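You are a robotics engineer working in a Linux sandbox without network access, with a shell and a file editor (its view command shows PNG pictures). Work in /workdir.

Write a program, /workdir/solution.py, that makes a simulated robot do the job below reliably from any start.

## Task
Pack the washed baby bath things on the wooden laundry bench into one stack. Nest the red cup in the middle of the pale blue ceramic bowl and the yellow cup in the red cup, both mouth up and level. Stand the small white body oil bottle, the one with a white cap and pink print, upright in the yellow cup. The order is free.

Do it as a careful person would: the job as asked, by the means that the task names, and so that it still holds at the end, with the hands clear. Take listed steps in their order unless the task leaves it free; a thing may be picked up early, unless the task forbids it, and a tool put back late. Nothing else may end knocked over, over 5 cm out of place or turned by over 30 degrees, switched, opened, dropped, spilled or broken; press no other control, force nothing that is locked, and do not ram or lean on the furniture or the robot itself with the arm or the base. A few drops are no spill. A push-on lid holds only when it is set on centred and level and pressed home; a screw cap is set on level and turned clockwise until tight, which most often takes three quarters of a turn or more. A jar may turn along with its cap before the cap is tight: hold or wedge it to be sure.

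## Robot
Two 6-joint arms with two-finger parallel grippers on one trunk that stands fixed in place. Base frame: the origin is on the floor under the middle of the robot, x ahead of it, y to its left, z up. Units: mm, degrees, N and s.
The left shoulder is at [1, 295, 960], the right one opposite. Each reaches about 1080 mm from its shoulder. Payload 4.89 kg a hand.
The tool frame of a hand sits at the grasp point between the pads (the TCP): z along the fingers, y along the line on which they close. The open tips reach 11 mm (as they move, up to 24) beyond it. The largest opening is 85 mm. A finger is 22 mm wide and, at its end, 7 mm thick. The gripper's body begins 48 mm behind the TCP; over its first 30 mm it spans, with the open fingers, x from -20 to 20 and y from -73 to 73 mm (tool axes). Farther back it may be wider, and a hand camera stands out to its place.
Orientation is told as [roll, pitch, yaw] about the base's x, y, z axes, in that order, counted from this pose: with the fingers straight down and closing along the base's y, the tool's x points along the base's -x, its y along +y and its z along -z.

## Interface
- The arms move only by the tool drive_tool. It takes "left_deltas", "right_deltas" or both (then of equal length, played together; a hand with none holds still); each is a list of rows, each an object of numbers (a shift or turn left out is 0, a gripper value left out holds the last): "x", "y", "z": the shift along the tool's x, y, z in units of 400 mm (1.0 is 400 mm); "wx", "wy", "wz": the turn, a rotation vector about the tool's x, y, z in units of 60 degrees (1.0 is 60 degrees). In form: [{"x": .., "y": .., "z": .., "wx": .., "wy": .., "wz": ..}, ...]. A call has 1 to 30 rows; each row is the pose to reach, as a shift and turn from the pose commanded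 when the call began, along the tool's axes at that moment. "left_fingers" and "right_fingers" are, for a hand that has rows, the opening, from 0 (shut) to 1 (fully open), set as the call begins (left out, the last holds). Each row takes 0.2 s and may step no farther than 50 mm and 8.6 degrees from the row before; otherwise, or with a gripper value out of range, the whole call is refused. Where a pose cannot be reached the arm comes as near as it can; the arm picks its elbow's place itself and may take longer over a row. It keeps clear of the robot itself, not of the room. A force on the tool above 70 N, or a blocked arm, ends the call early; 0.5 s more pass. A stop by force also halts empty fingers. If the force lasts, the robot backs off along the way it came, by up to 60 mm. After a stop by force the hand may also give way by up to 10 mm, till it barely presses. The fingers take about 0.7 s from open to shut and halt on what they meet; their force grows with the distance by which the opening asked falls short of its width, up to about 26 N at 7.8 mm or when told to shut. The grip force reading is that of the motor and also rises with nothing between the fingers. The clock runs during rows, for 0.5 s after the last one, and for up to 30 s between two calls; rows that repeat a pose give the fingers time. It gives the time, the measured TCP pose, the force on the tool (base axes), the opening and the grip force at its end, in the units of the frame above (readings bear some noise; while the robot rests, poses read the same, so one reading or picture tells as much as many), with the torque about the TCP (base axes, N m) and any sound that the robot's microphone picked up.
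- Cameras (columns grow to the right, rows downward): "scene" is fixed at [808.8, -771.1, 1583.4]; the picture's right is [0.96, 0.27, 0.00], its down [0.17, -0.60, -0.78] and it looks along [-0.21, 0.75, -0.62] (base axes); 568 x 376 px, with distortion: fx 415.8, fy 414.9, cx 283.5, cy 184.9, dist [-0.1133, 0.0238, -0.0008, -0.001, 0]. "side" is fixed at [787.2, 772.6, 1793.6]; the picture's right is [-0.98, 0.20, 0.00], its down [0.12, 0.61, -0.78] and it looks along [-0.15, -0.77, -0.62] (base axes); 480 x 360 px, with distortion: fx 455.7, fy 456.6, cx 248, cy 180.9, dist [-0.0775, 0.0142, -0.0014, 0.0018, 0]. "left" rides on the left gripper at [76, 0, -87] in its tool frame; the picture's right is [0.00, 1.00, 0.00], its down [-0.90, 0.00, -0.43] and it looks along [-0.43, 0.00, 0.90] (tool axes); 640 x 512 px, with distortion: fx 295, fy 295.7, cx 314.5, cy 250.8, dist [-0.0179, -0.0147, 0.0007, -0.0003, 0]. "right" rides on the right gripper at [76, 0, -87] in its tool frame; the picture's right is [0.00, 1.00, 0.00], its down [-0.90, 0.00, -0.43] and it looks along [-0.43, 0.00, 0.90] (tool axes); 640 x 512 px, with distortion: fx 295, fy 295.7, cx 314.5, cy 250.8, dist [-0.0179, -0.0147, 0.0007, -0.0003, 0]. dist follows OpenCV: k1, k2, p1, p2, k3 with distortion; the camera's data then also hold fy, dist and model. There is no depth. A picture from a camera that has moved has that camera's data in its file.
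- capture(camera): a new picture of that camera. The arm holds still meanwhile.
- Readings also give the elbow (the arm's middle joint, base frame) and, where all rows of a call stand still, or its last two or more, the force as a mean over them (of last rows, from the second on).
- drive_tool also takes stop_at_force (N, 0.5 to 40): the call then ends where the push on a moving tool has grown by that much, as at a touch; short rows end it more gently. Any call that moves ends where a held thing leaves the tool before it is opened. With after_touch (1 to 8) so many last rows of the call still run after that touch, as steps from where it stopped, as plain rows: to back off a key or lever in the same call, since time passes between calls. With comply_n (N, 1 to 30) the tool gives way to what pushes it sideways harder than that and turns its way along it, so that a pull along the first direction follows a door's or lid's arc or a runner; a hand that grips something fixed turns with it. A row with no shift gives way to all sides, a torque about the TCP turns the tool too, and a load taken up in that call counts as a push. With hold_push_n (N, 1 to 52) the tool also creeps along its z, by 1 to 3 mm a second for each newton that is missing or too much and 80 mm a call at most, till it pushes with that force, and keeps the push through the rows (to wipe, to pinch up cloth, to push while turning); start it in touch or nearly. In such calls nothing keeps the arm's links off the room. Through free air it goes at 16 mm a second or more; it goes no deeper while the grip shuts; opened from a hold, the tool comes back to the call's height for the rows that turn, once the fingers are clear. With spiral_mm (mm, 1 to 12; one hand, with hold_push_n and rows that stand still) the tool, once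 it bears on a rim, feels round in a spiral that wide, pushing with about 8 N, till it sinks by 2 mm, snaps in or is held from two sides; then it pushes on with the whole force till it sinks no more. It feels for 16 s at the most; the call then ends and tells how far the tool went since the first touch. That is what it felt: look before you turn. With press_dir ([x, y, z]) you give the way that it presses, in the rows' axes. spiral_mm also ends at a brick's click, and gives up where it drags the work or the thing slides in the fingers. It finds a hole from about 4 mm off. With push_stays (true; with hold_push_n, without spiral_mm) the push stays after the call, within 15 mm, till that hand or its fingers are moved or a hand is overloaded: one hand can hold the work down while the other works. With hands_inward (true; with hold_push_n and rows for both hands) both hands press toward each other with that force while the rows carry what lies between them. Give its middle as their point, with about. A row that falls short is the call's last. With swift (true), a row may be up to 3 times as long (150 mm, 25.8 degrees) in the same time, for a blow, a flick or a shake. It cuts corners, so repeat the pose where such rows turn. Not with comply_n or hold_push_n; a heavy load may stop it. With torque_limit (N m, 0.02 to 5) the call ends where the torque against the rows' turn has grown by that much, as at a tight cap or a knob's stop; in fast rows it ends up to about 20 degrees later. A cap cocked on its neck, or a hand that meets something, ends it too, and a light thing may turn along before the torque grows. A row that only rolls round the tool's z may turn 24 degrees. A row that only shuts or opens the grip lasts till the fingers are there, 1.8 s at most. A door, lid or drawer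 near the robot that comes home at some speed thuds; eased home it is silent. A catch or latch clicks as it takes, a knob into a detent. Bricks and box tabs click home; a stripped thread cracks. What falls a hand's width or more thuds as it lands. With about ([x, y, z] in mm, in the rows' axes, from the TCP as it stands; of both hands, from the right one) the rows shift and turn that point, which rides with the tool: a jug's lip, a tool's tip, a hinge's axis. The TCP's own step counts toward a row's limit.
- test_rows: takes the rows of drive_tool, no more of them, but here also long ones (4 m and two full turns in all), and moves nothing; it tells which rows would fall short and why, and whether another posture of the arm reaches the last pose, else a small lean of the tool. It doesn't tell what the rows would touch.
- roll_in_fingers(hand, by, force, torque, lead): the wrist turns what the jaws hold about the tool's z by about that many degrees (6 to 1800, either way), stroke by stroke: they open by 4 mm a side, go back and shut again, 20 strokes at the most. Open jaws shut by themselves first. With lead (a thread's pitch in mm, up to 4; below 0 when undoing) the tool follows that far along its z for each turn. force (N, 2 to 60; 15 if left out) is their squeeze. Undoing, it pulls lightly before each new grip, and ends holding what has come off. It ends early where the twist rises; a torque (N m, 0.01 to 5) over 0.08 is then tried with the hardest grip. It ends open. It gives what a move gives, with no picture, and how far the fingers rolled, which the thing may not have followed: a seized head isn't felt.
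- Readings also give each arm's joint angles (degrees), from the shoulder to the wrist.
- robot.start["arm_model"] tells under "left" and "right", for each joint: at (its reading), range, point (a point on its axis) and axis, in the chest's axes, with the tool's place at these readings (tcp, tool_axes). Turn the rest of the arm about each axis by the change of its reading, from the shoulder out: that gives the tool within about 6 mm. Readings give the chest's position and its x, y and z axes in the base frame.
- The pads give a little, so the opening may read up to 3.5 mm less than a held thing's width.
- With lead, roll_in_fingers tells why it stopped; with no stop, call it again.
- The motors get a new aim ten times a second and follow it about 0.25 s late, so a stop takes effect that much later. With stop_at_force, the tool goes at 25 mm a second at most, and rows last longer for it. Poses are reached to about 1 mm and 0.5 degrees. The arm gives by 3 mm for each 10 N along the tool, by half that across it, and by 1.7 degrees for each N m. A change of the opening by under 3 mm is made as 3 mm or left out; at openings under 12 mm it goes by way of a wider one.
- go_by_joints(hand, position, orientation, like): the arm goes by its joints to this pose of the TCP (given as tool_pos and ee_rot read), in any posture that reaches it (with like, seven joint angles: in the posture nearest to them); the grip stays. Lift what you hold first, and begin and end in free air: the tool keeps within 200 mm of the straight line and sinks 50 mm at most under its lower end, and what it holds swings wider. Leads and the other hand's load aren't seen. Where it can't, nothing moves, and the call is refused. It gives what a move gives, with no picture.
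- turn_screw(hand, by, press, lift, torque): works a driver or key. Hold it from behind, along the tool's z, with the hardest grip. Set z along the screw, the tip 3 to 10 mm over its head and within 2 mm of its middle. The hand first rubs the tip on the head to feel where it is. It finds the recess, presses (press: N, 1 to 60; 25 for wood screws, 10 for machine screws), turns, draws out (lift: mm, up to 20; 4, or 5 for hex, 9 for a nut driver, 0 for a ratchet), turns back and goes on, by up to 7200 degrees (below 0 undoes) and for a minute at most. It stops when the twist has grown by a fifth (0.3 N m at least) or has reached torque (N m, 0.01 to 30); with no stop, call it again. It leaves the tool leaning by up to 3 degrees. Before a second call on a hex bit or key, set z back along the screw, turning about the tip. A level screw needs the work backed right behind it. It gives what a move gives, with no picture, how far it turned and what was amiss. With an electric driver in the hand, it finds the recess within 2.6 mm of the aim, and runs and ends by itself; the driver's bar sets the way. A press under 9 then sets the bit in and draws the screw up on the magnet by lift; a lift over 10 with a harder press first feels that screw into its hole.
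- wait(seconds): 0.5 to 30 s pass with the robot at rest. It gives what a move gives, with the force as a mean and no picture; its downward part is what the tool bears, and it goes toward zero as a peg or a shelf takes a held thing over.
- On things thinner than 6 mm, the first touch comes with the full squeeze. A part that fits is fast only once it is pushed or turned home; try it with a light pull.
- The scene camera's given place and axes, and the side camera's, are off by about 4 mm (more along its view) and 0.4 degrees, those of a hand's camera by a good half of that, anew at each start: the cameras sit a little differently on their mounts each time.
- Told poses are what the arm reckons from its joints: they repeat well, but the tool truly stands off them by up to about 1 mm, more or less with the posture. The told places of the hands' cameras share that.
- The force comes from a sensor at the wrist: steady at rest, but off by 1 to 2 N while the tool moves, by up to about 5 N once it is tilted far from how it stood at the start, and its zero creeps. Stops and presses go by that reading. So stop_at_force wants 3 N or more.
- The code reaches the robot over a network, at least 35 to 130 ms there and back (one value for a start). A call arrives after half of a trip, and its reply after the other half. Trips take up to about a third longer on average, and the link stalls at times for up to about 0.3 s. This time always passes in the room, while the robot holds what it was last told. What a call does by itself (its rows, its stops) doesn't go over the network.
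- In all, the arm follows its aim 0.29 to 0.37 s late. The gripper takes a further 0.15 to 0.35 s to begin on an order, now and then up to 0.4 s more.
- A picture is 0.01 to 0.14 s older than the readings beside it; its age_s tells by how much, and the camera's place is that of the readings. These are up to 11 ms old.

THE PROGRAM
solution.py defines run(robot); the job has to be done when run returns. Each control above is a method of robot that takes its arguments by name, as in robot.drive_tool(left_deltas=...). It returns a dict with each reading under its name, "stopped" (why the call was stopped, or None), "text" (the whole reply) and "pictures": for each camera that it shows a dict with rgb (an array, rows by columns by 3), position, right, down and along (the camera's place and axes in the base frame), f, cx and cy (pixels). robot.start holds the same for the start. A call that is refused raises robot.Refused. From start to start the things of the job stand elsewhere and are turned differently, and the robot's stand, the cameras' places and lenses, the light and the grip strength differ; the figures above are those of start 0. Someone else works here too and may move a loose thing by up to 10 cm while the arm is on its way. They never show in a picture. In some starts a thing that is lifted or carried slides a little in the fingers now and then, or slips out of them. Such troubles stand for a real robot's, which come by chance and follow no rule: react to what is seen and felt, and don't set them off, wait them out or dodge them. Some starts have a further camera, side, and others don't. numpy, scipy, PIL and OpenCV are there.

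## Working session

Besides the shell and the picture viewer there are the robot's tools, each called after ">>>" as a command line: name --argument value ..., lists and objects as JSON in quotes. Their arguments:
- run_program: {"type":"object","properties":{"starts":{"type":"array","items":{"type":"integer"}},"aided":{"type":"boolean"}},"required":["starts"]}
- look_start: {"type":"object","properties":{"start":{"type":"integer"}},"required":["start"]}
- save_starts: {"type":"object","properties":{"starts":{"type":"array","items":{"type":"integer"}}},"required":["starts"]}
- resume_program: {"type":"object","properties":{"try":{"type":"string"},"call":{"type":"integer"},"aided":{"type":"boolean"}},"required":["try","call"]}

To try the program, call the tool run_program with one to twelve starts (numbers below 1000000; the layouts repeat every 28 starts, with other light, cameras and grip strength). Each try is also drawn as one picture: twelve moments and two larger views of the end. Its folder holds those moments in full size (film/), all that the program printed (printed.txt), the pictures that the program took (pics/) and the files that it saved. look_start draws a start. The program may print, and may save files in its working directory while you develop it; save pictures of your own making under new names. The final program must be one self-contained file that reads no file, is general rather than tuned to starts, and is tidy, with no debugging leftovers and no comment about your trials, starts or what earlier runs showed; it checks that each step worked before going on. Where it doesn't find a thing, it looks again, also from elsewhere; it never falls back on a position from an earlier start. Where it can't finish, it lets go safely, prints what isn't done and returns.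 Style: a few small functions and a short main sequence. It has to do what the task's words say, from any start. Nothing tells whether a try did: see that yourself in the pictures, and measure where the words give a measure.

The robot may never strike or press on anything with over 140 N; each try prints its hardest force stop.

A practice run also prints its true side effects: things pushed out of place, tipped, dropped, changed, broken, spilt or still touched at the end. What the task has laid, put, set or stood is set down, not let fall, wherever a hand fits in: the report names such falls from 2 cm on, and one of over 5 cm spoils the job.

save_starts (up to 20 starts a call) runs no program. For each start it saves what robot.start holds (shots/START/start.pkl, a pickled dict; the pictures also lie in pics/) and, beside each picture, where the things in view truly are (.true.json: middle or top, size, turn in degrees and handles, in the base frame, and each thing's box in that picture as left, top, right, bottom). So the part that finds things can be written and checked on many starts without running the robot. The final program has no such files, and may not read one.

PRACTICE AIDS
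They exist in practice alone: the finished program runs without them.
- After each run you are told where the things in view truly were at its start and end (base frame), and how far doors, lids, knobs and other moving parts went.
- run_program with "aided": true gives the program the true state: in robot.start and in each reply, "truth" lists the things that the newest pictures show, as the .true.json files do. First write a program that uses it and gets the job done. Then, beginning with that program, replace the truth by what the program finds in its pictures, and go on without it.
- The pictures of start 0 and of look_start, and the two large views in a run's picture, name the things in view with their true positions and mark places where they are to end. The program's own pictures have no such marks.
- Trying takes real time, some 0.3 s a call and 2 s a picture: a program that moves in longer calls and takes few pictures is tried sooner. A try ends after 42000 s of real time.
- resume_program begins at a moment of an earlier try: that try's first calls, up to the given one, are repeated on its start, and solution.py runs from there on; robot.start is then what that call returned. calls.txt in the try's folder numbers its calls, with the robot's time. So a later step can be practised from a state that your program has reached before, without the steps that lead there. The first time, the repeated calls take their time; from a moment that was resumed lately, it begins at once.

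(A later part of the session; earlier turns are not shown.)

>>> run_program --starts '[159,161,163,165,166,167,168,169,170,171,172,173]' --aided true

```text
start 159: the program ran to its end; ended at 187 s after 77 calls; force stops 0; side effects: none; picture: runs/016_start159/film.png
truly, at the start (base frame, mm): stacking cup middle [863.0, 110.0, 923.0], turned 0.0 degrees; rinse bowl middle [737.0, -11.0, 930.0], turned -71.0 degrees; stacking cup middle [678.0, -313.0, 923.0], turned 59.0 degrees; travel bottle middle [952.0, 38.0, 952.0], turned 31.0 degrees; yellow cup top [678.0, -313.0, 904.0], turned 59.0 degrees; leather shoe middle [744.0, 322.0, 949.0], turned 2.0 degrees; leather shoe middle [851.0, 312.0, 949.0], turned 2.0 degrees; alkaline battery middle [810.0, -255.0, 911.0], turned -90.0 degrees; rechargeable battery middle [810.0, -310.0, 911.0], turned -90.0 degrees; battery tray middle [810.0, -310.0, 906.0], turned -90.0 degrees; tester slot spring middle [826.0, -180.0, 926.0], slid to -0.0 (shut 0.0, open 4.0); rechargeable battery middle [810.0, -365.0, 911.0], turned -90.0 degrees
truly, at the end (base frame, mm): stacking cup middle [735.0, -12.0, 927.0], turned -101.0 degrees; rinse bowl middle [737.0, -12.0, 930.0], turned -71.0 degrees; stacking cup middle [735.0, -12.0, 931.0], turned 76.0 degrees; travel bottle middle [735.0, -13.0, 964.0], turned 21.0 degrees; yellow cup top [735.0, -12.0, 912.0], turned 76.0 degrees; leather shoe middle [744.0, 322.0, 949.0], turned 2.0 degrees
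truly, parts that move: tester slot spring slides from 0 (shut) to 4 (open) mm: -0 at the start, -0 to -0 on the way, -0 at the end; polishing brush turns from 0 (shut) to 360 (open) degrees: -0 at the start, -0 to -0 on the way, -0 at the end; battery tester button slides from 0 (shut) to 3 (open) mm: -0 at the start, -0 to -0 on the way, -0 at the end; battery charger switch slides from 0 (shut) to 12 (open) mm: 0 at the start, 0 to 0 on the way, 0 at the end; shoe polisher switch slides from 0 (shut) to 12 (open) mm: 0 at the start, 0 to 0 on the way, 0 at the end; detector test button slides from 0 (shut) to 3 (open) mm: -0 at the start, -0 to -0 on the way, -0 at the end; detector battery lid turns from 0 (shut) to 105 (open) degrees: -0 at the start, -0 to -0 on the way, -0 at the end; charger left slot spring slides from 0 (shut) to 4 (open) mm: -0 at the start, -0 to -0 on the way, -0 at the end
The stack is complete.

start 161: the program ran to its end; ended at 177 s after 79 calls; force stops 0; side effects: none; picture: runs/016_start161/film.png
truly, at the start (base frame, mm): stacking cup middle [883.0, 6.0, 923.0], turned 56.0 degrees; rinse bowl middle [703.0, -85.0, 930.0], turned 169.0 degrees; stacking cup middle [701.0, -253.0, 923.0], turned -12.0 degrees; travel bottle middle [794.0, 102.0, 952.0], turned 171.0 degrees; yellow cup top [701.0, -253.0, 904.0], turned -12.0 degrees; travel bottle cap middle [794.0, 102.0, 999.0], turned 171.0 degrees; rechargeable battery middle [810.0, -310.0, 911.0], turned -90.0 degrees; alkaline battery middle [810.0, -255.0, 911.0], turned -90.0 degrees; rechargeable battery middle [810.0, -365.0, 911.0], turned -90.0 degrees; battery tray middle [810.0, -310.0, 906.0], turned -90.0 degrees
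truly, at the end (base frame, mm): stacking cup middle [701.0, -84.0, 927.0], turned 46.0 degrees; rinse bowl middle [704.0, -84.0, 930.0], turned 168.0 degrees; stacking cup middle [701.0, -84.0, 931.0], turned 4.0 degrees; travel bottle middle [700.0, -86.0, 964.0], turned 152.0 degrees; yellow cup top [701.0, -84.0, 912.0], turned 4.0 degrees; leather shoe middle [744.0, 322.0, 949.0], turned 2.0 degrees
truly, parts that move: polishing brush turns from 0 (shut) to 360 (open) degrees: -0 at the start, -0 to -0 on the way, -0 at the end; battery tester button slides from 0 (shut) to 3 (open) mm: -0 at the start, -0 to -0 on the way, -0 at the end; tester slot spring slides from 0 (shut) to 4 (open) mm: -0 at the start, -0 to -0 on the way, -0 at the end; battery charger switch slides from 0 (shut) to 12 (open) mm: 0 at the start, 0 to 0 on the way, 0 at the end; shoe polisher switch slides from 0 (shut) to 12 (open) mm: 0 at the start, 0 to 0 on the way, 0 at the end; charger left slot spring slides from 0 (shut) to 4 (open) mm: -0 at the start, -0 to -0 on the way, -0 at the end; detector test button slides from 0 (shut) to 3 (open) mm: -0 at the start, -0 to -0 on the way, -0 at the end; detector battery lid turns from 0 (shut) to 105 (open) degrees: -0 at the start, -0 to -0 on the way, -0 at the end
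The stack is complete.

start 163: the program ran to its end; ended at 154 s after 73 calls; force stops 0; side effects: none; picture: runs/016_start163/film.png
truly, at the start (base frame, mm): stacking cup middle [886.0, -78.0, 923.0], turned 104.0 degrees; rinse bowl middle [690.0, -141.0, 930.0], turned -139.0 degrees; stacking cup middle [709.0, -361.0, 923.0], turned 17.0 degrees; travel bottle middle [886.0, -298.0, 952.0], turned 66.0 degrees; yellow cup top [709.0, -361.0, 904.0], turned 17.0 degrees; rechargeable battery middle [810.0, -360.0, 911.0], turned -90.0 degrees; rechargeable battery middle [810.0, -415.0, 911.0], turned -90.0 degrees; battery tray middle [810.0, -360.0, 906.0], turned -90.0 degrees; alkaline battery middle [810.0, -305.0, 911.0], turned -90.0 degrees; travel bottle cap middle [886.0, -298.0, 999.0], turned 66.0 degrees
truly, at the end (base frame, mm): stacking cup middle [691.0, -140.0, 927.0], turned 99.0 degrees; rinse bowl middle [690.0, -141.0, 930.0], turned -139.0 degrees; stacking cup middle [691.0, -140.0, 931.0], turned 50.0 degrees; travel bottle middle [692.0, -139.0, 964.0], turned 82.0 degrees; yellow cup top [691.0, -140.0, 912.0], turned 50.0 degrees
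truly, parts that move: polishing brush turns from 0 (shut) to 360 (open) degrees: -0 at the start, -0 to -0 on the way, -0 at the end; shoe polisher switch slides from 0 (shut) to 12 (open) mm: 0 at the start, 0 to 0 on the way, 0 at the end; battery charger switch slides from 0 (shut) to 12 (open) mm: 0 at the start, 0 to 0 on the way, 0 at the end; tester slot spring slides from 0 (shut) to 4 (open) mm: -0 at the start, -0 to -0 on the way, -0 at the end; battery tester button slides from 0 (shut) to 3 (open) mm: -0 at the start, -0 to -0 on the way, -0 at the end; detector test button slides from 0 (shut) to 3 (open) mm: -0 at the start, -0 to -0 on the way, -0 at the end; detector battery lid turns from 0 (shut) to 105 (open) degrees: -0 at the start, -0 to -0 on the way, -0 at the end; charger left slot spring slides from 0 (shut) to 4 (open) mm: -0 at the start, -0 to -0 on the way, -0 at the end
The stack is complete.

start 165: the program ran to its end; ended at 171 s after 77 calls; force stops 0; side effects: none; picture: runs/016_start165/film.png
truly, at the start (base frame, mm): stacking cup middle [724.0, 159.0, 923.0], turned -48.0 degrees; rinse bowl middle [738.0, 31.0, 930.0], turned 176.0 degrees; stacking cup middle [704.0, -174.0, 923.0], turned -178.0 degrees; travel bottle middle [991.0, -97.0, 952.0], turned 100.0 degrees; yellow cup top [704.0, -174.0, 904.0], turned -178.0 degrees
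truly, at the end (base frame, mm): stacking cup middle [736.0, 29.0, 927.0], turned -3.0 degrees; rinse bowl middle [737.0, 30.0, 930.0], turned 176.0 degrees; stacking cup middle [736.0, 29.0, 931.0], turned -151.0 degrees; travel bottle middle [732.0, 28.0, 964.0], turned 112.0 degrees; yellow cup top [736.0, 29.0, 912.0], turned -151.0 degrees; leather shoe middle [744.0, 372.0, 949.0], turned 2.0 degrees
truly, parts that move: battery tester button slides from 0 (shut) to 3 (open) mm: -0 at the start, -0 to -0 on the way, -0 at the end; battery charger switch slides from 0 (shut) to 12 (open) mm: 0 at the start, 0 to 0 on the way, 0 at the end; polishing brush turns from 0 (shut) to 360 (open) degrees: -0 at the start, -0 to -0 on the way, -0 at the end; tester slot spring slides from 0 (shut) to 4 (open) mm: -0 at the start, -0 to -0 on the way, -0 at the end; detector test button slides from 0 (shut) to 3 (open) mm: -0 at the start, -0 to -0 on the way, -0 at the end; detector battery lid turns from 0 (shut) to 105 (open) degrees: -0 at the start, -0 to -0 on the way, -0 at the end; shoe polisher switch slides from 0 (shut) to 12 (open) mm: 0 at the start, 0 to 0 on the way, 0 at the end; charger left slot spring slides from 0 (shut) to 4 (open) mm: -0 at the start, -0 to -0 on the way, -0 at the end
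The stack is complete.

start 166: the program ran to its end; ended at 219 s after 95 calls; force stops 0; side effects: none; picture: runs/016_start166/film.png
truly, at the start (base frame, mm): stacking cup middle [863.0, 110.0, 923.0], turned 0.0 degrees; rinse bowl middle [692.0, 49.0, 930.0], turned -145.0 degrees; stacking cup middle [664.0, -147.0, 923.0], turned -151.0 degrees; travel bottle middle [913.0, -37.0, 952.0], turned 65.0 degrees; yellow cup top [664.0, -147.0, 904.0], turned -151.0 degrees; leather shoe middle [744.0, 322.0, 949.0], turned 2.0 degrees; leather shoe middle [851.0, 312.0, 949.0], turned 2.0 degrees; alkaline battery middle [810.0, -255.0, 911.0], turned -90.0 degrees; rechargeable battery middle [810.0, -310.0, 911.0], turned -90.0 degrees; battery tray middle [810.0, -310.0, 906.0], turned -90.0 degrees; tester slot spring middle [826.0, -180.0, 926.0], slid to -0.0 (shut 0.0, open 4.0); rechargeable battery middle [810.0, -365.0, 911.0], turned -90.0 degrees
truly, at the end (base frame, mm): stacking cup middle [691.0, 48.0, 927.0], turned -16.0 degrees; rinse bowl middle [692.0, 48.0, 930.0], turned -146.0 degrees; stacking cup middle [691.0, 48.0, 931.0], turned -128.0 degrees; travel bottle middle [688.0, 46.0, 964.0], turned 72.0 degrees; yellow cup top [691.0, 48.0, 912.0], turned -128.0 degrees; leather shoe middle [744.0, 322.0, 949.0], turned 2.0 degrees
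truly, parts that move: tester slot spring slides from 0 (shut) to 4 (open) mm: -0 at the start, -0 to -0 on the way, -0 at the end; polishing brush turns from 0 (shut) to 360 (open) degrees: -0 at the start, -0 to -0 on the way, -0 at the end; battery tester button slides from 0 (shut) to 3 (open) mm: -0 at the start, -0 to -0 on the way, -0 at the end; battery charger switch slides from 0 (shut) to 12 (open) mm: 0 at the start, 0 to 0 on the way, 0 at the end; shoe polisher switch slides from 0 (shut) to 12 (open) mm: 0 at the start, 0 to 0 on the way, 0 at the end; detector test button slides from 0 (shut) to 3 (open) mm: -0 at the start, -0 to -0 on the way, -0 at the end; detector battery lid turns from 0 (shut) to 105 (open) degrees: -0 at the start, -0 to -0 on the way, -0 at the end; charger left slot spring slides from 0 (shut) to 4 (open) mm: -0 at the start, -0 to -0 on the way, -0 at the end
Looking again: the red cup is not where it was.
The stack is complete.

start 167: the program ran to its end; ended at 260 s after 106 calls; force stops 0; side effects: none; picture: runs/016_start167/film.png
truly, at the start (base frame, mm): stacking cup middle [863.0, 60.0, 923.0], turned 0.0 degrees; rinse bowl middle [711.0, -23.0, 930.0], turned 10.0 degrees; stacking cup middle [713.0, -410.0, 923.0], turned 62.0 degrees; travel bottle middle [942.0, -243.0, 952.0], turned -91.0 degrees; yellow cup top [713.0, -410.0, 904.0], turned 62.0 degrees; alkaline battery middle [810.0, -305.0, 911.0], turned -90.0 degrees; rechargeable battery middle [810.0, -360.0, 911.0], turned -90.0 degrees; battery tray middle [810.0, -360.0, 906.0], turned -90.0 degrees; rechargeable battery middle [810.0, -415.0, 911.0], turned -90.0 degrees; battery tester button middle [836.0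, -182.0, 921.0], slid to -0.0 (shut 0.0, open 3.0)
truly, at the end (base frame, mm): stacking cup middle [711.0, -25.0, 927.0], turned -45.0 degrees; rinse bowl middle [711.0, -23.0, 930.0], turned 10.0 degrees; stacking cup middle [711.0, -24.0, 931.0], turned 88.0 degrees; travel bottle middle [710.0, -25.0, 964.0], turned -88.0 degrees; yellow cup top [711.0, -24.0, 912.0], turned 88.0 degrees
truly, parts that move: battery tester button slides from 0 (shut) to 3 (open) mm: -0 at the start, -0 to -0 on the way, -0 at the end; polishing brush turns from 0 (shut) to 360 (open) degrees: -0 at the start, -0 to -0 on the way, -0 at the end; shoe polisher switch slides from 0 (shut) to 12 (open) mm: 0 at the start, 0 to 0 on the way, 0 at the end; battery charger switch slides from 0 (shut) to 12 (open) mm: 0 at the start, 0 to 0 on the way, 0 at the end; tester slot spring slides from 0 (shut) to 4 (open) mm: -0 at the start, -0 to -0 on the way, -0 at the end; detector test button slides from 0 (shut) to 3 (open) mm: -0 at the start, -0 to -0 on the way, -0 at the end; detector battery lid turns from 0 (shut) to 105 (open) degrees: -0 at the start, -0 to -0 on the way, -0 at the end; charger left slot spring slides from 0 (shut) to 4 (open) mm: -0 at the start, -0 to -0 on the way, -0 at the end
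Looking again: the bowl is not to be seen.
The stack is complete.

start 168: the program ran to its end; ended at 366 s after 152 calls; force stops 0; side effects: none; picture: runs/016_start168/film.png
truly, at the start (base frame, mm): stacking cup middle [873.0, 0.0, 923.0], turned 177.0 degrees; rinse bowl middle [636.0, 8.0, 930.0], turned -23.0 degrees; stacking cup middle [665.0, -334.0, 923.0], turned 70.0 degrees; travel bottle middle [645.0, -152.0, 952.0], turned 17.0 degrees; yellow cup top [665.0, -334.0, 904.0], turned 70.0 degrees; travel bottle cap middle [645.0, -152.0, 999.0], turned 17.0 degrees; leather shoe middle [694.0, 272.0, 949.0], turned 2.0 degrees; alkaline battery middle [760.0, -305.0, 911.0], turned -90.0 degrees; rechargeable battery middle [760.0, -360.0, 911.0], turned -90.0 degrees; battery tray middle [760.0, -360.0, 906.0], turned -90.0 degrees; rechargeable battery middle [760.0, -415.0, 911.0], turned -90.0 degrees
truly, at the end (base frame, mm): stacking cup middle [636.0, 10.0, 927.0], turned 151.0 degrees; rinse bowl middle [636.0, 9.0, 930.0], turned -23.0 degrees; stacking cup middle [637.0, 10.0, 931.0], turned 102.0 degrees; travel bottle middle [636.0, 7.0, 964.0], turned 46.0 degrees; yellow cup top [637.0, 10.0, 912.0], turned 102.0 degrees; leather shoe middle [694.0, 272.0, 949.0], turned 2.0 degrees; rechargeable battery middle [760.0, -415.0, 911.0], turned -90.0 degrees
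truly, parts that move: polishing brush turns from 0 (shut) to 360 (open) degrees: -0 at the start, -0 to -0 on the way, -0 at the end; shoe polisher switch slides from 0 (shut) to 12 (open) mm: 0 at the start, 0 to 0 on the way, 0 at the end; battery tester button slides from 0 (shut) to 3 (open) mm: -0 at the start, -0 to -0 on the way, -0 at the end; battery charger switch slides from 0 (shut) to 12 (open) mm: 0 at the start, 0 to 0 on the way, 0 at the end; tester slot spring slides from 0 (shut) to 4 (open) mm: -0 at the start, -0 to -0 on the way, -0 at the end; detector test button slides from 0 (shut) to 3 (open) mm: -0 at the start, -0 to -0 on the way, -0 at the end; detector battery lid turns from 0 (shut) to 105 (open) degrees: -0 at the start, -0 to -0 on the way, -0 at the end; charger left slot spring slides from 0 (shut) to 4 (open) mm: -0 at the start, -0 to -0 on the way, -0 at the end
Looking again: the red cup is not where it was.
The stack is complete.

start 169: the program ran to its end; ended at 218 s after 93 calls; force stops 0; side effects: none; picture: runs/016_start169/film.png
truly, at the start (base frame, mm): stacking cup middle [804.0, -56.0, 923.0], turned 90.0 degrees; rinse bowl middle [668.0, 24.0, 930.0], turned 154.0 degrees; stacking cup middle [640.0, -308.0, 923.0], turned 156.0 degrees; travel bottle middle [604.0, -117.0, 952.0], turned -106.0 degrees; yellow cup top [640.0, -308.0, 904.0], turned 156.0 degrees; travel bottle cap middle [604.0, -117.0, 999.0], turned -106.0 degrees; alkaline battery middle [760.0, -305.0, 911.0], turned -90.0 degrees; rechargeable battery middle [760.0, -360.0, 911.0], turned -90.0 degrees; battery tray middle [760.0, -360.0, 906.0], turned -90.0 degrees; tester slot spring middle [776.0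, -230.0, 926.0], slid to -0.0 (shut 0.0, open 4.0); rechargeable battery middle [760.0, -415.0, 911.0], turned -90.0 degrees
truly, at the end (base frame, mm): stacking cup middle [669.0, 24.0, 927.0], turned 90.0 degrees; rinse bowl middle [668.0, 24.0, 930.0], turned 154.0 degrees; stacking cup middle [669.0, 24.0, 931.0], turned -175.0 degrees; travel bottle middle [669.0, 23.0, 964.0], turned -96.0 degrees; yellow cup top [669.0, 24.0, 912.0], turned -175.0 degrees; leather shoe middle [694.0, 272.0, 949.0], turned 2.0 degrees; rechargeable battery middle [760.0, -415.0, 911.0], turned -90.0 degrees
truly, parts that move: tester slot spring slides from 0 (shut) to 4 (open) mm: -0 at the start, -0 to -0 on the way, -0 at the end; polishing brush turns from 0 (shut) to 360 (open) degrees: -0 at the start, -0 to -0 on the way, -0 at the end; shoe polisher switch slides from 0 (shut) to 12 (open) mm: 0 at the start, 0 to 0 on the way, 0 at the end; battery tester button slides from 0 (shut) to 3 (open) mm: -0 at the start, -0 to -0 on the way, -0 at the end; battery charger switch slides from 0 (shut) to 12 (open) mm: 0 at the start, 0 to 0 on the way, 0 at the end; detector test button slides from 0 (shut) to 3 (open) mm: -0 at the start, -0 to -0 on the way, -0 at the end; detector battery lid turns from 0 (shut) to 105 (open) degrees: -0 at the start, -0 to -0 on the way, -0 at the end; charger right slot spring slides from 0 (shut) to 4 (open) mm: -0 at the start, -0 to -0 on the way, -0 at the end
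Looking again: the red cup is not where it was.
The stack is complete.

start 170: the program ran to its end; ended at 170 s after 75 calls; force stops 0; side effects: none; picture: runs/016_start170/film.png
truly, at the start (base frame, mm): stacking cup middle [836.0, 78.0, 923.0], turned -16.0 degrees; rinse bowl middle [694.0, 58.0, 930.0], turned 146.0 degrees; stacking cup middle [661.0, -163.0, 923.0], turned 113.0 degrees; travel bottle middle [900.0, -55.0, 952.0], turned 106.0 degrees; yellow cup top [661.0, -163.0, 904.0], turned 113.0 degrees; leather shoe middle [744.0, 322.0, 949.0], turned 2.0 degrees; leather shoe middle [851.0, 312.0, 949.0], turned 2.0 degrees
truly, at the end (base frame, mm): stacking cup middle [694.0, 59.0, 927.0], turned -20.0 degrees; rinse bowl middle [694.0, 58.0, 930.0], turned 146.0 degrees; stacking cup middle [694.0, 59.0, 931.0], turned 137.0 degrees; travel bottle middle [693.0, 58.0, 964.0], turned 116.0 degrees; yellow cup top [694.0, 59.0, 912.0], turned 137.0 degrees; leather shoe middle [744.0, 322.0, 949.0], turned 2.0 degrees
truly, parts that move: polishing brush turns from 0 (shut) to 360 (open) degrees: -0 at the start, -0 to -0 on the way, -0 at the end; battery tester button slides from 0 (shut) to 3 (open) mm: -0 at the start, -0 to -0 on the way, -0 at the end; tester slot spring slides from 0 (shut) to 4 (open) mm: -0 at the start, -0 to -0 on the way, -0 at the end; battery charger switch slides from 0 (shut) to 12 (open) mm: 0 at the start, 0 to 0 on the way, 0 at the end; charger left slot spring slides from 0 (shut) to 4 (open) mm: -0 at the start, -0 to -0 on the way, -0 at the end; shoe polisher switch slides from 0 (shut) to 12 (open) mm: 0 at the start, 0 to 0 on the way, 0 at the end; detector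 test button slides from 0 (shut) to 3 (open) mm: -0 at the start, -0 to -0 on the way, -0 at the end; detector battery lid turns from 0 (shut) to 105 (open) degrees: -0 at the start, -0 to -0 on the way, -0 at the end
The stack is complete.

start 171: the program ran to its end; ended at 237 s after 98 calls; force stops 0; side effects: none; picture: runs/016_start171/film.png
truly, at the start (base frame, mm): stacking cup middle [863.0, 110.0, 923.0], turned 0.0 degrees; rinse bowl middle [708.0, 68.0, 930.0], turned -128.0 degrees; stacking cup middle [662.0, -327.0, 923.0], turned -161.0 degrees; travel bottle middle [1025.0, 65.0, 952.0], turned 47.0 degrees; yellow cup top [662.0, -327.0, 904.0], turned -161.0 degrees; leather shoe middle [744.0, 322.0, 949.0], turned 2.0 degrees; alkaline battery middle [810.0, -255.0, 911.0], turned -90.0 degrees; rechargeable battery middle [810.0, -310.0, 911.0], turned -90.0 degrees
truly, at the end (base frame, mm): stacking cup middle [707.0, 69.0, 927.0], turned -120.0 degrees; rinse bowl middle [708.0, 70.0, 930.0], turned -128.0 degrees; stacking cup middle [707.0, 69.0, 931.0], turned -118.0 degrees; travel bottle middle [710.0, 71.0, 964.0], turned 42.0 degrees; yellow cup top [707.0, 69.0, 912.0], turned -118.0 degrees; leather shoe middle [744.0, 322.0, 949.0], turned 2.0 degrees
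truly, parts that move: polishing brush turns from 0 (shut) to 360 (open) degrees: -0 at the start, -0 to -0 on the way, -0 at the end; battery tester button slides from 0 (shut) to 3 (open) mm: -0 at the start, -0 to -0 on the way, -0 at the end; tester slot spring slides from 0 (shut) to 4 (open) mm: -0 at the start, -0 to -0 on the way, -0 at the end; battery charger switch slides from 0 (shut) to 12 (open) mm: 0 at the start, 0 to 0 on the way, 0 at the end; shoe polisher switch slides from 0 (shut) to 12 (open) mm: 0 at the start, 0 to 0 on the way, 0 at the end; detector test button slides from 0 (shut) to 3 (open) mm: -0 at the start, -0 to -0 on the way, -0 at the end; detector battery lid turns from 0 (shut) to 105 (open) degrees: -0 at the start, -0 to -0 on the way, -0 at the end; charger right slot spring slides from 0 (shut) to 4 (open) mm: -0 at the start, -0 to -0 on the way, -0 at the end
Looking again: the yellow cup is not where it was.
The stack is complete.

start 172: the program ran to its end; ended at 239 s after 97 calls; force stops 0; side effects: none; picture: runs/016_start172/film.png
truly, at the start (base frame, mm): stacking cup middle [872.0, 49.0, 923.0], turned -2.0 degrees; rinse bowl middle [654.0, 48.0, 930.0], turned 162.0 degrees; stacking cup middle [608.0, -218.0, 923.0], turned 108.0 degrees; travel bottle middle [795.0, 54.0, 952.0], turned 46.0 degrees; yellow cup top [608.0, -218.0, 904.0], turned 108.0 degrees; leather shoe middle [694.0, 322.0, 949.0], turned 2.0 degrees; travel bottle cap middle [795.0, 54.0, 999.0], turned 46.0 degrees; rechargeable battery middle [760.0, -310.0, 911.0], turned -90.0 degrees; alkaline battery middle [760.0, -255.0, 911.0], turned -90.0 degrees; battery tray middle [760.0, -310.0, 906.0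], turned -90.0 degrees; rechargeable battery middle [760.0, -365.0, 911.0], turned -90.0 degrees; tester slot spring middle [776.0, -180.0, 926.0], slid to -0.0 (shut 0.0, open 4.0); leather shoe middle [801.0, 312.0, 949.0], turned 2.0 degrees; battery tester button middle [786.0, -132.0, 921.0], slid to -0.0 (shut 0.0, open 3.0); battery tester middle [802.0, -150.0, 915.0], turned -90.0 degrees
truly, at the end (base frame, mm): stacking cup middle [654.0, 48.0, 927.0], turned -67.0 degrees; rinse bowl middle [656.0, 50.0, 930.0], turned 162.0 degrees; stacking cup middle [655.0, 49.0, 931.0], turned 132.0 degrees; travel bottle middle [655.0, 50.0, 964.0], turned 51.0 degrees; yellow cup top [655.0, 49.0, 912.0], turned 132.0 degrees; leather shoe middle [694.0, 322.0, 949.0], turned 2.0 degrees
truly, parts that move: tester slot spring slides from 0 (shut) to 4 (open) mm: -0 at the start, -0 to -0 on the way, -0 at the end; battery tester button slides from 0 (shut) to 3 (open) mm: -0 at the start, -0 to -0 on the way, -0 at the end; polishing brush turns from 0 (shut) to 360 (open) degrees: -0 at the start, -0 to -0 on the way, -0 at the end; shoe polisher switch slides from 0 (shut) to 12 (open) mm: 0 at the start, 0 to 0 on the way, 0 at the end; battery charger switch slides from 0 (shut) to 12 (open) mm: 0 at the start, 0 to 0 on the way, 0 at the end; charger left slot spring slides from 0 (shut) to 4 (open) mm: -0 at the start, -0 to -0 on the way, -0 at the end; charger right slot spring slides from 0 (shut) to 4 (open) mm: -0 at the start, -0 to -0 on the way, -0 at the end; detector test button slides from 0 (shut) to 3 (open) mm: -0 at the start, -0 to -0 on the way, -0 at the end
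Looking again: the yellow cup is not where it was.
The stack is complete.

start 173: the program ran to its end; ended at 248 s after 102 calls; force stops 0; side effects: none; picture: runs/016_start173/film.png
truly, at the start (base frame, mm): stacking cup middle [913.0, 110.0, 923.0], turned 0.0 degrees; rinse bowl middle [751.0, 54.0, 930.0], turned -129.0 degrees; stacking cup middle [736.0, -191.0, 923.0], turned 149.0 degrees; travel bottle middle [988.0, 63.0, 952.0], turned -28.0 degrees; yellow cup top [736.0, -191.0, 904.0], turned 149.0 degrees
truly, at the end (base frame, mm): stacking cup middle [750.0, 53.0, 927.0], turned 56.0 degrees; rinse bowl middle [750.0, 52.0, 930.0], turned -128.0 degrees; stacking cup middle [751.0, 53.0, 931.0], turned 173.0 degrees; travel bottle middle [749.0, 50.0, 964.0], turned -16.0 degrees; yellow cup top [751.0, 53.0, 912.0], turned 173.0 degrees
truly, parts that move: battery tester button slides from 0 (shut) to 3 (open) mm: -0 at the start, -0 to -0 on the way, -0 at the end; polishing brush turns from 0 (shut) to 360 (open) degrees: -0 at the start, -0 to -0 on the way, -0 at the end; tester slot spring slides from 0 (shut) to 4 (open) mm: -0 at the start, -0 to -0 on the way, -0 at the end; detector test button slides from 0 (shut) to 3 (open) mm: -0 at the start, -0 to -0 on the way, -0 at the end; detector battery lid turns from 0 (shut) to 105 (open) degrees: -0 at the start, -0 to -0 on the way, -0 at the end; battery charger switch slides from 0 (shut) to 12 (open) mm: 0 at the start, 0 to 0 on the way, 0 at the end; charger right slot spring slides from 0 (shut) to 4 (open) mm: -0 at the start, -0 to -0 on the way, -0 at the end; shoe polisher switch slides from 0 (shut) to 12 (open) mm: 0 at the start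, 0 to 0 on the way, 0 at the end
Looking again: the bottle slipped out of the fingers.
The stack is complete.
```

```bash
cd /workdir; for s in 167 168 173; do echo == $s; grep -E '^(survey|plan_transfer|!!|lower|sight|watch_|  +\*)' runs/016_start$s/log.txt | cut -c1-250; done; for s in 166 169 171 172; do echo == $s; grep -B4 -E '^!! sight' runs/016_start$s/log.txt | cut -c1-150; done
```

```text
== 167
survey (['bowl'], ['bowl@[711.0, -24.0, 930.0] tilt 0 sc 0.96 err [0.1, -1.0, 0.5]', 'bottle@[943.0, -245.0, 955.0] tilt 0 sc 0.75 err [1.0, -2.5, 0.5]', 'yellow cup@[713.0, -412.0, 922.0] tilt 0 sc 0.93 err [-0.1, -2.1, -0.5]', 'red cup@[864.0, 59.0
plan_transfer ('red cup', 'right', 5.0, [863.0, 58.0, 948.0, 0.0, -20.0, 60.0], None, 'grip', 45, -20.0, 'room', 21.2)
sight red cup@[863.0, 59.0, 922.0] tilt 0 sc 0.90 err [0.1, -0.6, -0.5]
sight red cup@[863.0, 60.0, 922.0] tilt 0 sc 0.86 err [0.2, -0.5, -0.5]
          * red cup [863.0, 60.0, 967.0, 1]
          * red cup [711.0, -25.0, 1012.0, 1]
watch_load red cup@[712.0, -25.0, 1013.0] tilt 0 sc 0.00 err [0.6, 0.2, 0.9]
watch_stack ['bowl@[711.0, -24.0, 930.0] tilt 0 sc 0.94 err [-0.1, -0.8, 0.5]']
          * red cup [711.0, -24.0, 927.0, 0]
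lower (True, 0.9, [709.9, -24.1, 952.0, 0.0, -20.0, 15.0])
watch_stack ['bowl@[711.0, -24.0, 930.0] tilt 0 sc 0.93 err [-0.0, -1.3, 0.5]', 'red cup@[711.0, -25.0, 926.0] tilt 0 sc 0.88 err [-0.1, -1.0, -0.5]']
plan_transfer ('yellow cup', 'right', 0.3, [712.0, -412.0, 951.0, 0.0, -10.0, -10.0], None, 'grip', 45, -10.0, 'room', 37.8)
sight yellow cup@[713.0, -411.0, 922.0] tilt 0 sc 0.93 err [0.2, -0.7, -0.5]
sight yellow cup@[714.0, -411.0, 922.0] tilt 0 sc 0.83 err [0.6, -0.8, -0.5]
          * yellow cup [712.0, -411.0, 967.0, 0]
          * yellow cup [711.0, -23.0, 1016.0, 4]
watch_load yellow cup@[710.0, -24.0, 1018.0] tilt 2 sc 0.61 err [-0.7, 0.3, 1.6]
watch_stack ['bowl@[711.0, -24.0, 930.0] tilt 0 sc 0.94 err [0.1, -1.3, 0.5]', 'red cup@[711.0, -25.0, 926.0] tilt 0 sc 0.85 err [-0.2, -0.9, -0.5]']
          * yellow cup [711.0, -25.0, 1011.0, 4]
watch_load yellow cup@[710.0, -25.0, 1013.0] tilt 0 sc 0.61 err [-1.0, -0.5, 1.7]
watch_stack ['bowl@[711.0, -24.0, 930.0] tilt 0 sc 0.93 err [-0.0, -1.3, 0.5]', 'red cup@[711.0, -25.0, 926.0] tilt 0 sc 0.84 err [-0.4, -0.9, -0.5]']
          * yellow cup [712.0, -24.0, 944.0, 4]
lower (True, 14.9, [710.3, -26.5, 955.1, 0.0, -11.5, 15.0])
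          * yellow cup [711.0, -24.0, 931.0, 0]
watch_stack ['bowl@[711.0, -24.0, 930.0] tilt 0 sc 0.93 err [-0.1, -1.4, 0.5]', 'red cup@[711.0, -25.0, 926.0] tilt 0 sc 0.69 err [0.4, -0.4, -0.5]', 'yellow cup@[710.0, -25.0, 930.0] tilt 0 sc 0.85 err [-0.5, -1.3, -0.5]']
plan_transfer ('bottle', 'right', 44.5, [942.0, -252.0, 972.0, 0.0, 55.0, -100.0], None, 'grip', 68, 55.0, 'room', 2.0)
sight bottle@[942.0, -245.0, 955.0] tilt 0 sc 0.76 err [0.1, -1.7, 0.5]
sight bottle@[942.0, -245.0, 955.0] tilt 0 sc 0.76 err [0.2, -1.6, 0.5]
          * bottle [942.0, -242.0, 1032.0, 1]
          * bottle [709.0, -24.0, 1041.0, 0]
watch_load bottle@[711.0, -25.0, 1044.0] tilt 0 sc 0.00 err [1.0, -1.2, 0.8]
!! watch_stack the bowl is not to be seen
!! place the bowl is not to be seen
          * bottle [942.0, -244.0, 1031.0, 1]
          * bottle [941.0, -244.0, 953.0, 1]
lower (True, 1.2, [940.9, -251.0, 972.5, 0.0, 55.0, -100.0])
survey (['bowl', 'red cup', 'yellow cup'], ['bowl@[711.0, -25.0, 930.0] tilt 0 sc 0.93 err [0.4, -1.8, 0.5]', 'red cup@[711.0, -26.0, 926.0] tilt 0 sc 0.52 err [0.0, -0.5, -0.5]', 'yellow cup@[711.0, -25.0, 930.0] tilt 0 sc 0.91 err [0.5, -1.3, -0.5]
plan_transfer ('bottle', 'right', 4.0, [941.0, -246.0, 976.0, 0.0, -15.0, 10.0], None, 'grip', 68, -15.0, 'room', 27.7)
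sight bottle@[942.0, -245.0, 955.0] tilt 0 sc 0.75 err [0.4, -1.7, 0.5]
sight bottle@[943.0, -244.0, 955.0] tilt 0 sc 0.75 err [0.6, -1.3, 0.5]
          * bottle [943.0, -244.0, 1032.0, 1]
          * bottle [712.0, -25.0, 1042.0, 1]
watch_load bottle@[712.0, -25.0, 1047.0] tilt 0 sc 0.00 err [-0.2, -0.1, 2.2]
watch_stack ['bowl@[711.0, -24.0, 930.0] tilt 0 sc 0.94 err [-0.0, -1.5, 0.5]', 'red cup@[712.0, -25.0, 926.0] tilt 0 sc 0.88 err [0.7, -0.4, -0.5]', 'yellow cup@[711.0, -25.0, 930.0] tilt 0 sc 0.85 err [-0.5, -1.4, -0.5]']
          * bottle [711.0, -25.0, 965.0, 1]
lower (True, 2.5, [708.6, -25.9, 987.5, 0.0, -15.0, 15.0])
watch_stack ['bowl@[711.0, -25.0, 930.0] tilt 0 sc 0.87 err [-0.1, -1.6, 0.5]', 'red cup@[712.0, -26.0, 926.0] tilt 0 sc 0.67 err [0.5, -0.6, -0.5]', 'yellow cup@[711.0, -26.0, 930.0] tilt 0 sc 0.60 err [-0.1, -1.6, -0.5]', 'bottle@[710.0, -26.0, 967
survey (['bowl', 'red cup', 'yellow cup', 'bottle'], ['bowl@[711.0, -25.0, 930.0] tilt 0 sc 0.90 err [0.1, -1.7, 0.5]', 'red cup@[711.0, -25.0, 926.0] tilt 0 sc 0.39 err [-0.4, -0.3, -0.5]', 'yellow cup@[711.0, -26.0, 930.0] tilt 0 sc 0.48 err [0.4, 
== 168
survey (['bowl'], ['bowl@[636.0, 9.0, 930.0] tilt 0 sc 0.96 err [0.2, 1.3, 0.5]', 'bottle@[646.0, -151.0, 955.0] tilt 0 sc 0.72 err [0.6, 0.9, 0.5]', 'yellow cup@[666.0, -335.0, 922.0] tilt 0 sc 0.92 err [1.1, -0.7, -0.5]', 'red cup@[874.0, 2.0, 922.
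plan_transfer ('red cup', 'left', 3.4, [873.0, 2.0, 948.0, 0.0, -20.0, -10.0], None, 'grip', 45, -20.0, 'room', 16.8)
          * red cup [933.0, 13.0, 923.0, 0]
          * red cup [938.0, 13.0, 923.0, 0]
!! sight the red cup is not where it was
!! pick the red cup is not where it was
          * red cup [953.0, 16.0, 923.0, 0]
survey (['bowl'], ['bowl@[636.0, 10.0, 930.0] tilt 0 sc 0.97 err [0.1, 1.8, 0.5]', 'bottle@[646.0, -150.0, 955.0] tilt 0 sc 0.77 err [0.5, 1.5, 0.5]', 'yellow cup@[666.0, -334.0, 922.0] tilt 0 sc 0.90 err [1.0, -0.3, -0.5]', 'red cup@[953.0, 19.0, 92
plan_transfer ('red cup', 'right', 47.4, [952.0, 17.0, 948.0, 0.0, -35.0, 40.0], array([812.5,  27.5, 900. ]), 'grip', 45, -35.0, 'room', 18.4)
sight red cup@[953.0, 16.0, 922.0] tilt 0 sc 0.86 err [-0.4, -0.2, -0.5]
sight red cup@[952.0, 16.0, 922.0] tilt 0 sc 0.89 err [-0.9, 0.0, -0.5]
          * red cup [953.0, 17.0, 967.0, 0]
          * red cup [814.0, 29.0, 1012.0, 0]
watch_load red cup@[813.0, 28.0, 1012.0] tilt 0 sc 0.00 err [-1.2, -1.0, 0.3]
          * red cup [814.0, 28.0, 923.0, 0]
lower (True, 1.2, [811.2, 26.2, 947.6, 0.0, -35.0, 45.0])
survey (['bowl'], ['bowl@[636.0, 9.0, 930.0] tilt 0 sc 0.96 err [0.0, 1.5, 0.5]', 'bottle@[646.0, -152.0, 955.0] tilt 0 sc 0.82 err [0.6, -0.0, 0.5]', 'yellow cup@[666.0, -334.0, 922.0] tilt 0 sc 0.91 err [1.1, -0.2, -0.5]', 'red cup@[814.0, 29.0, 92
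plan_transfer ('red cup', 'left', 1.1, [813.0, 29.0, 948.0, 0.0, -20.0, 0.0], None, 'grip', 45, -20.0, 'room', 17.8)
sight red cup@[814.0, 30.0, 922.0] tilt 0 sc 0.88 err [0.7, 1.7, -0.5]
sight red cup@[814.0, 30.0, 922.0] tilt 0 sc 0.89 err [1.0, 1.6, -0.5]
          * red cup [813.0, 29.0, 967.0, 0]
          * red cup [636.0, 10.0, 1012.0, 0]
watch_load red cup@[636.0, 10.0, 1012.0] tilt 0 sc 0.00 err [0.0, -0.1, 0.3]
watch_stack ['bowl@[636.0, 10.0, 930.0] tilt 0 sc 0.95 err [0.2, 2.2, 0.5]']
          * red cup [636.0, 9.0, 927.0, 0]
lower (True, 0.2, [635.3, 10.7, 952.0, 0.0, -20.0, -30.0])
watch_stack ['bowl@[637.0, 11.0, 930.0] tilt 0 sc 0.95 err [0.8, 1.9, 0.5]', 'red cup@[637.0, 12.0, 926.0] tilt 0 sc 0.87 err [0.8, 2.3, -0.5]']
plan_transfer ('yellow cup', 'right', 0.0, [666.0, -334.0, 951.0, 0.0, 0.0, 0.0], None, 'grip', 45, 0.0, 'room', 37.3)
sight yellow cup@[665.0, -335.0, 922.0] tilt 0 sc 0.92 err [0.2, -0.5, -0.5]
sight yellow cup@[665.0, -334.0, 922.0] tilt 0 sc 0.94 err [0.2, -0.2, -0.5]
          * yellow cup [664.0, -335.0, 967.0, 0]
          * yellow cup [638.0, 12.0, 1012.0, 0]
watch_load yellow cup@[638.0, 13.0, 1012.0] tilt 0 sc 0.00 err [1.0, 1.0, 0.1]
watch_stack ['bowl@[636.0, 8.0, 930.0] tilt 0 sc 0.95 err [0.2, -0.9, 0.5]', 'red cup@[636.0, 10.0, 926.0] tilt 0 sc 0.93 err [-0.3, -0.5, -0.5]']
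          * yellow cup [636.0, 8.0, 939.0, 0]
lower (True, 8.7, [635.7, 9.5, 959.2, 0.0, 0.0, 30.0])
          * yellow cup [637.0, 10.0, 931.0, 0]
watch_stack ['bowl@[636.0, 8.0, 930.0] tilt 0 sc 0.95 err [0.1, -1.0, 0.5]', 'red cup@[636.0, 10.0, 926.0] tilt 0 sc 0.85 err [0.5, -0.4, -0.5]', 'yellow cup@[636.0, 9.0, 930.0] tilt 0 sc 0.89 err [-0.6, -0.5, -0.5]']
plan_transfer ('bottle', 'right', 0.0, [646.0, -152.0, 976.0, 0.0, 0.0, 10.0], None, 'grip', 68, 0.0, 'room', 44.3)
sight bottle@[645.0, -152.0, 955.0] tilt 0 sc 0.84 err [0.4, -0.2, 0.5]
sight bottle@[645.0, -152.0, 955.0] tilt 0 sc 0.84 err [0.4, -0.2, 0.5]
          * bottle [645.0, -154.0, 1032.0, 1]
          * bottle [636.0, 8.0, 1043.0, 1]
watch_load bottle@[636.0, 10.0, 1046.0] tilt 0 sc 0.00 err [-0.4, 1.7, 0.2]
watch_stack ['bowl@[636.0, 8.0, 930.0] tilt 0 sc 0.95 err [0.2, -0.8, 0.5]', 'red cup@[636.0, 10.0, 926.0] tilt 0 sc 0.91 err [0.3, -0.0, -0.5]', 'yellow cup@[637.0, 10.0, 930.0] tilt 0 sc 0.92 err [-0.4, -0.3, -0.5]']
          * bottle [638.0, 9.0, 965.0, 1]
lower (True, 0.3, [636.6, 9.7, 987.8, 0.0, 0.0, 30.0])
watch_stack ['bowl@[636.0, 8.0, 930.0] tilt 0 sc 0.96 err [0.1, -1.0, 0.5]', 'red cup@[636.0, 10.0, 926.0] tilt 0 sc 0.73 err [0.1, -0.4, -0.5]', 'yellow cup@[637.0, 9.0, 930.0] tilt 0 sc 0.71 err [-0.3, -0.6, -0.5]', 'bottle@[637.0, 8.0, 967.0] tilt
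survey (['bowl', 'red cup', 'yellow cup'], ['bowl@[637.0, 11.0, 930.0] tilt 0 sc 0.95 err [0.9, 1.9, 0.5]', 'red cup@[637.0, 13.0, 926.0] tilt 0 sc 0.66 err [0.9, 2.7, -0.5]', 'yellow cup@[637.0, 12.0, 930.0] tilt 0 sc 0.60 err [0.4, 1.9, -0.5]', 'bo
plan_transfer ('bottle', 'right', 0.0, [638.0, 11.0, 995.0, 6.0, -1.0, 23.0], None, 'grip', 68, 0.0, 'room', 17.8)
sight bottle@[627.0, 4.0, 974.0] tilt 6 sc 0.53 err [-10.2, -5.0, 8.0]
          * bottle [638.0, 9.0, 1044.0, 0]
          * bottle [647.0, 16.0, 1035.0, 5]
watch_load bottle@[645.0, 10.0, 1032.0] tilt 7 sc 0.74 err [-1.8, -5.8, -5.6]
watch_stack ['bowl@[636.0, 8.0, 930.0] tilt 0 sc 0.94 err [-0.0, -0.9, 0.5]', 'red cup@[636.0, 10.0, 926.0] tilt 0 sc 0.91 err [-0.0, -0.3, -0.5]', 'yellow cup@[636.0, 10.0, 930.0] tilt 0 sc 0.94 err [-0.6, -0.4, -0.5]']
          * bottle [639.0, 15.0, 1048.0, 9]
watch_load bottle@[636.0, 10.0, 1045.0] tilt 0 sc 0.74 err [-2.7, -5.4, -5.4]
watch_stack ['bowl@[636.0, 8.0, 930.0] tilt 0 sc 0.97 err [0.1, -0.8, 0.5]', 'red cup@[636.0, 10.0, 926.0] tilt 0 sc 0.90 err [-0.0, -0.2, -0.5]', 'yellow cup@[636.0, 10.0, 930.0] tilt 0 sc 0.91 err [-0.5, -0.4, -0.5]']
          * bottle [639.0, 15.0, 966.0, 9]
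lower (True, -4.1, [632.2, 13.7, 1001.4, -0.0, 6.4, 30.0])
          * bottle [636.0, 7.0, 964.0, 0]
watch_stack ['bowl@[636.0, 8.0, 930.0] tilt 0 sc 0.94 err [0.1, -0.9, 0.5]', 'red cup@[636.0, 10.0, 926.0] tilt 0 sc 0.72 err [0.0, -0.3, -0.5]', 'yellow cup@[637.0, 10.0, 930.0] tilt 0 sc 0.71 err [-0.3, -0.4, -0.5]', 'bottle@[635.0, 6.0, 967.0] til
survey (['bowl', 'red cup', 'yellow cup', 'bottle'], ['bowl@[637.0, 10.0, 930.0] tilt 0 sc 0.94 err [0.6, 1.2, 0.5]', 'red cup@[637.0, 12.0, 926.0] tilt 0 sc 0.52 err [1.3, 2.3, -0.5]', 'yellow cup@[638.0, 12.0, 930.0] tilt 0 sc 0.62 err [0.5, 1.7, -
== 173
survey (['bowl'], ['bowl@[749.0, 54.0, 930.0] tilt 0 sc 0.97 err [-2.1, -0.2, 0.5]', 'bottle@[986.0, 63.0, 955.0] tilt 0 sc 0.71 err [-2.3, 0.5, 0.5]', 'yellow cup@[735.0, -191.0, 922.0] tilt 0 sc 0.85 err [-0.9, -0.1, -0.5]', 'red cup@[911.0, 111.0,
plan_transfer ('red cup', 'left', 12.3, [911.0, 111.0, 945.0, 9.0, -10.0, -70.0], None, 'grip', 45, -10.0, 'room', 11.7)
sight red cup@[911.0, 111.0, 922.0] tilt 0 sc 0.85 err [-2.0, 1.1, -0.5]
sight red cup@[911.0, 111.0, 922.0] tilt 0 sc 0.85 err [-2.0, 0.8, -0.5]
          * red cup [912.0, 109.0, 969.0, 1]
          * red cup [752.0, 54.0, 1012.0, 1]
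watch_load red cup@[749.0, 54.0, 1011.0] tilt 0 sc 0.00 err [-1.9, -0.2, -0.5]
watch_stack ['bowl@[749.0, 54.0, 930.0] tilt 0 sc 0.96 err [-2.0, -0.1, 0.5]']
          * red cup [751.0, 54.0, 927.0, 1]
lower (True, -0.2, [749.1, 54.0, 948.7, 8.9, -10.1, -15.0])
          * bowl [750.0, 52.0, 930.0, 0]
          * red cup [750.0, 52.0, 927.0, 0]
watch_stack ['bowl@[748.0, 52.0, 930.0] tilt 0 sc 0.94 err [-2.1, 0.3, 0.5]', 'red cup@[748.0, 53.0, 926.0] tilt 0 sc 0.90 err [-1.6, -0.3, -0.5]']
plan_transfer ('yellow cup', 'right', 1.0, [733.0, -191.0, 951.0, -0.0, -20.0, 10.0], None, 'grip', 45, -20.0, 'room', 38.8)
sight yellow cup@[736.0, -191.0, 922.0] tilt 0 sc 0.85 err [0.2, -0.0, -0.5]
sight yellow cup@[737.0, -191.0, 922.0] tilt 0 sc 0.74 err [0.7, 0.2, -0.5]
          * yellow cup [736.0, -191.0, 968.0, 0]
          * yellow cup [748.0, 53.0, 1014.0, 1]
watch_load yellow cup@[748.0, 53.0, 1014.0] tilt 0 sc 0.00 err [0.3, -0.4, -0.4]
watch_stack ['bowl@[750.0, 52.0, 930.0] tilt 0 sc 0.96 err [0.1, 0.4, 0.5]', 'red cup@[751.0, 53.0, 926.0] tilt 0 sc 0.87 err [1.1, -0.0, -0.5]']
          * yellow cup [751.0, 53.0, 942.0, 0]
lower (True, 11.5, [749.2, 51.9, 958.8, 0.0, -20.0, 30.0])
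          * yellow cup [751.0, 53.0, 931.0, 0]
watch_stack ['bowl@[750.0, 53.0, 930.0] tilt 0 sc 0.96 err [0.2, 0.6, 0.5]', 'red cup@[751.0, 54.0, 926.0] tilt 0 sc 0.60 err [0.9, 0.5, -0.5]', 'yellow cup@[751.0, 53.0, 930.0] tilt 0 sc 0.87 err [-0.2, 0.2, -0.5]']
plan_transfer ('bottle', 'left', 6.7, [981.0, 65.0, 974.0, -0.0, -35.0, -20.0], None, 'grip', 68, -35.0, 'room', 41.6)
sight bottle@[986.0, 63.0, 955.0] tilt 0 sc 0.75 err [-2.4, -0.0, 0.5]
sight bottle@[986.0, 63.0, 955.0] tilt 0 sc 0.74 err [-2.1, 0.0, 0.5]
          * bottle [988.0, 62.0, 1032.0, 5]
          * bottle [978.0, 58.0, 953.0, 4]
!! place the bottle slipped out of the fingers
          * bottle [975.0, 58.0, 952.0, 0]
survey (['bowl', 'red cup', 'yellow cup'], ['bowl@[747.0, 52.0, 930.0] tilt 0 sc 0.95 err [-2.5, -0.2, 0.5]', 'red cup@[747.0, 52.0, 926.0] tilt 0 sc 0.46 err [-2.8, -0.7, -0.5]', 'yellow cup@[749.0, 53.0, 930.0] tilt 0 sc 0.86 err [-2.2, -0.0, -0.5]
plan_transfer ('bottle', 'right', 10.6, [968.0, 54.0, 972.0, 0.0, -55.0, 40.0], None, 'grip', 68, -55.0, 'room', 16.7)
sight bottle@[975.0, 58.0, 955.0] tilt 0 sc 0.72 err [0.2, -0.4, 0.5]
sight bottle@[975.0, 58.0, 955.0] tilt 0 sc 0.73 err [0.3, 0.0, 0.5]
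          * bottle [975.0, 58.0, 1032.0, 4]
          * bottle [748.0, 54.0, 1042.0, 4]
watch_load bottle@[748.0, 54.0, 1045.0] tilt 0 sc 0.00 err [0.3, -0.3, 1.3]
watch_stack ['bowl@[750.0, 52.0, 930.0] tilt 0 sc 0.92 err [0.3, 0.2, 0.5]', 'red cup@[751.0, 53.0, 926.0] tilt 0 sc 0.45 err [0.9, 0.1, -0.5]', 'yellow cup@[751.0, 53.0, 930.0] tilt 0 sc 0.86 err [0.3, -0.1, -0.5]']
          * bottle [752.0, 53.0, 965.0, 4]
lower (True, 1.7, [745.8, 49.7, 984.5, 0.0, -55.0, 30.0])
          * bottle [749.0, 50.0, 964.0, 0]
watch_stack ['bowl@[750.0, 52.0, 930.0] tilt 0 sc 0.84 err [0.4, 0.2, 0.5]', 'red cup@[751.0, 53.0, 926.0] tilt 0 sc 0.45 err [1.0, 0.0, -0.5]', 'yellow cup@[751.0, 53.0, 930.0] tilt 0 sc 0.61 err [0.2, -0.2, -0.5]', 'bottle@[749.0, 50.0, 967.0] tilt
survey (['bowl', 'red cup', 'yellow cup', 'bottle'], ['bowl@[748.0, 52.0, 930.0] tilt 0 sc 0.91 err [-2.0, 0.3, 0.5]', 'red cup@[747.0, 53.0, 926.0] tilt 0 sc 0.37 err [-2.6, 0.2, -0.5]', 'yellow cup@[749.0, 53.0, 930.0] tilt 0 sc 0.49 err [-1.6, -0.
== 166
   19 t47 left [430.6, 480.1, 1198.9] [-0.2, -0.1, -0.3] Fz 0.0 open 85.3 0.0  
   20 t53 left [864.3, 112.0, 992.7] [0.1, -9.9, -59.9] Fz 1.0 open 85.3 0.0  
          * red cup [812.0, 94.0, 923.0, 0]
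   21 snap08 left
!! sight the red cup is not where it was
== 169
   20 t53 right [803.1, -58.7, 992.0] [-0.1, -9.9, 19.7] Fz 0.3 open 85.2 0.0  
          * red cup [849.0, 6.0, 923.0, 0]
          * red cup [850.0, 8.0, 923.0, 0]
   21 snap08 right
!! sight the red cup is not where it was
== 171
   35 t90 right [431.1, -480.7, 1202.0] [-0.3, 0.0, 0.0] Fz 0.3 open 80.2 0.0  
   36 t94 right [659.1, -327.2, 995.8] [-0.2, -9.9, 0.3] Fz 1.7 open 80.2 0.0  
          * yellow cup [684.0, -393.0, 923.0, 0]
   37 snap12 right
!! sight the yellow cup is not where it was
== 172
   35 t92 right [432.1, -481.4, 1199.6] [0.0, -0.1, 0.2] Fz 0.2 open 80.5 0.0  
   36 t96 right [608.0, -219.2, 996.4] [-0.1, 0.2, 10.1] Fz 0.6 open 80.5 0.3  
          * yellow cup [642.0, -174.0, 923.0, 0]
   37 snap12 right
!! sight the yellow cup is not where it was
```

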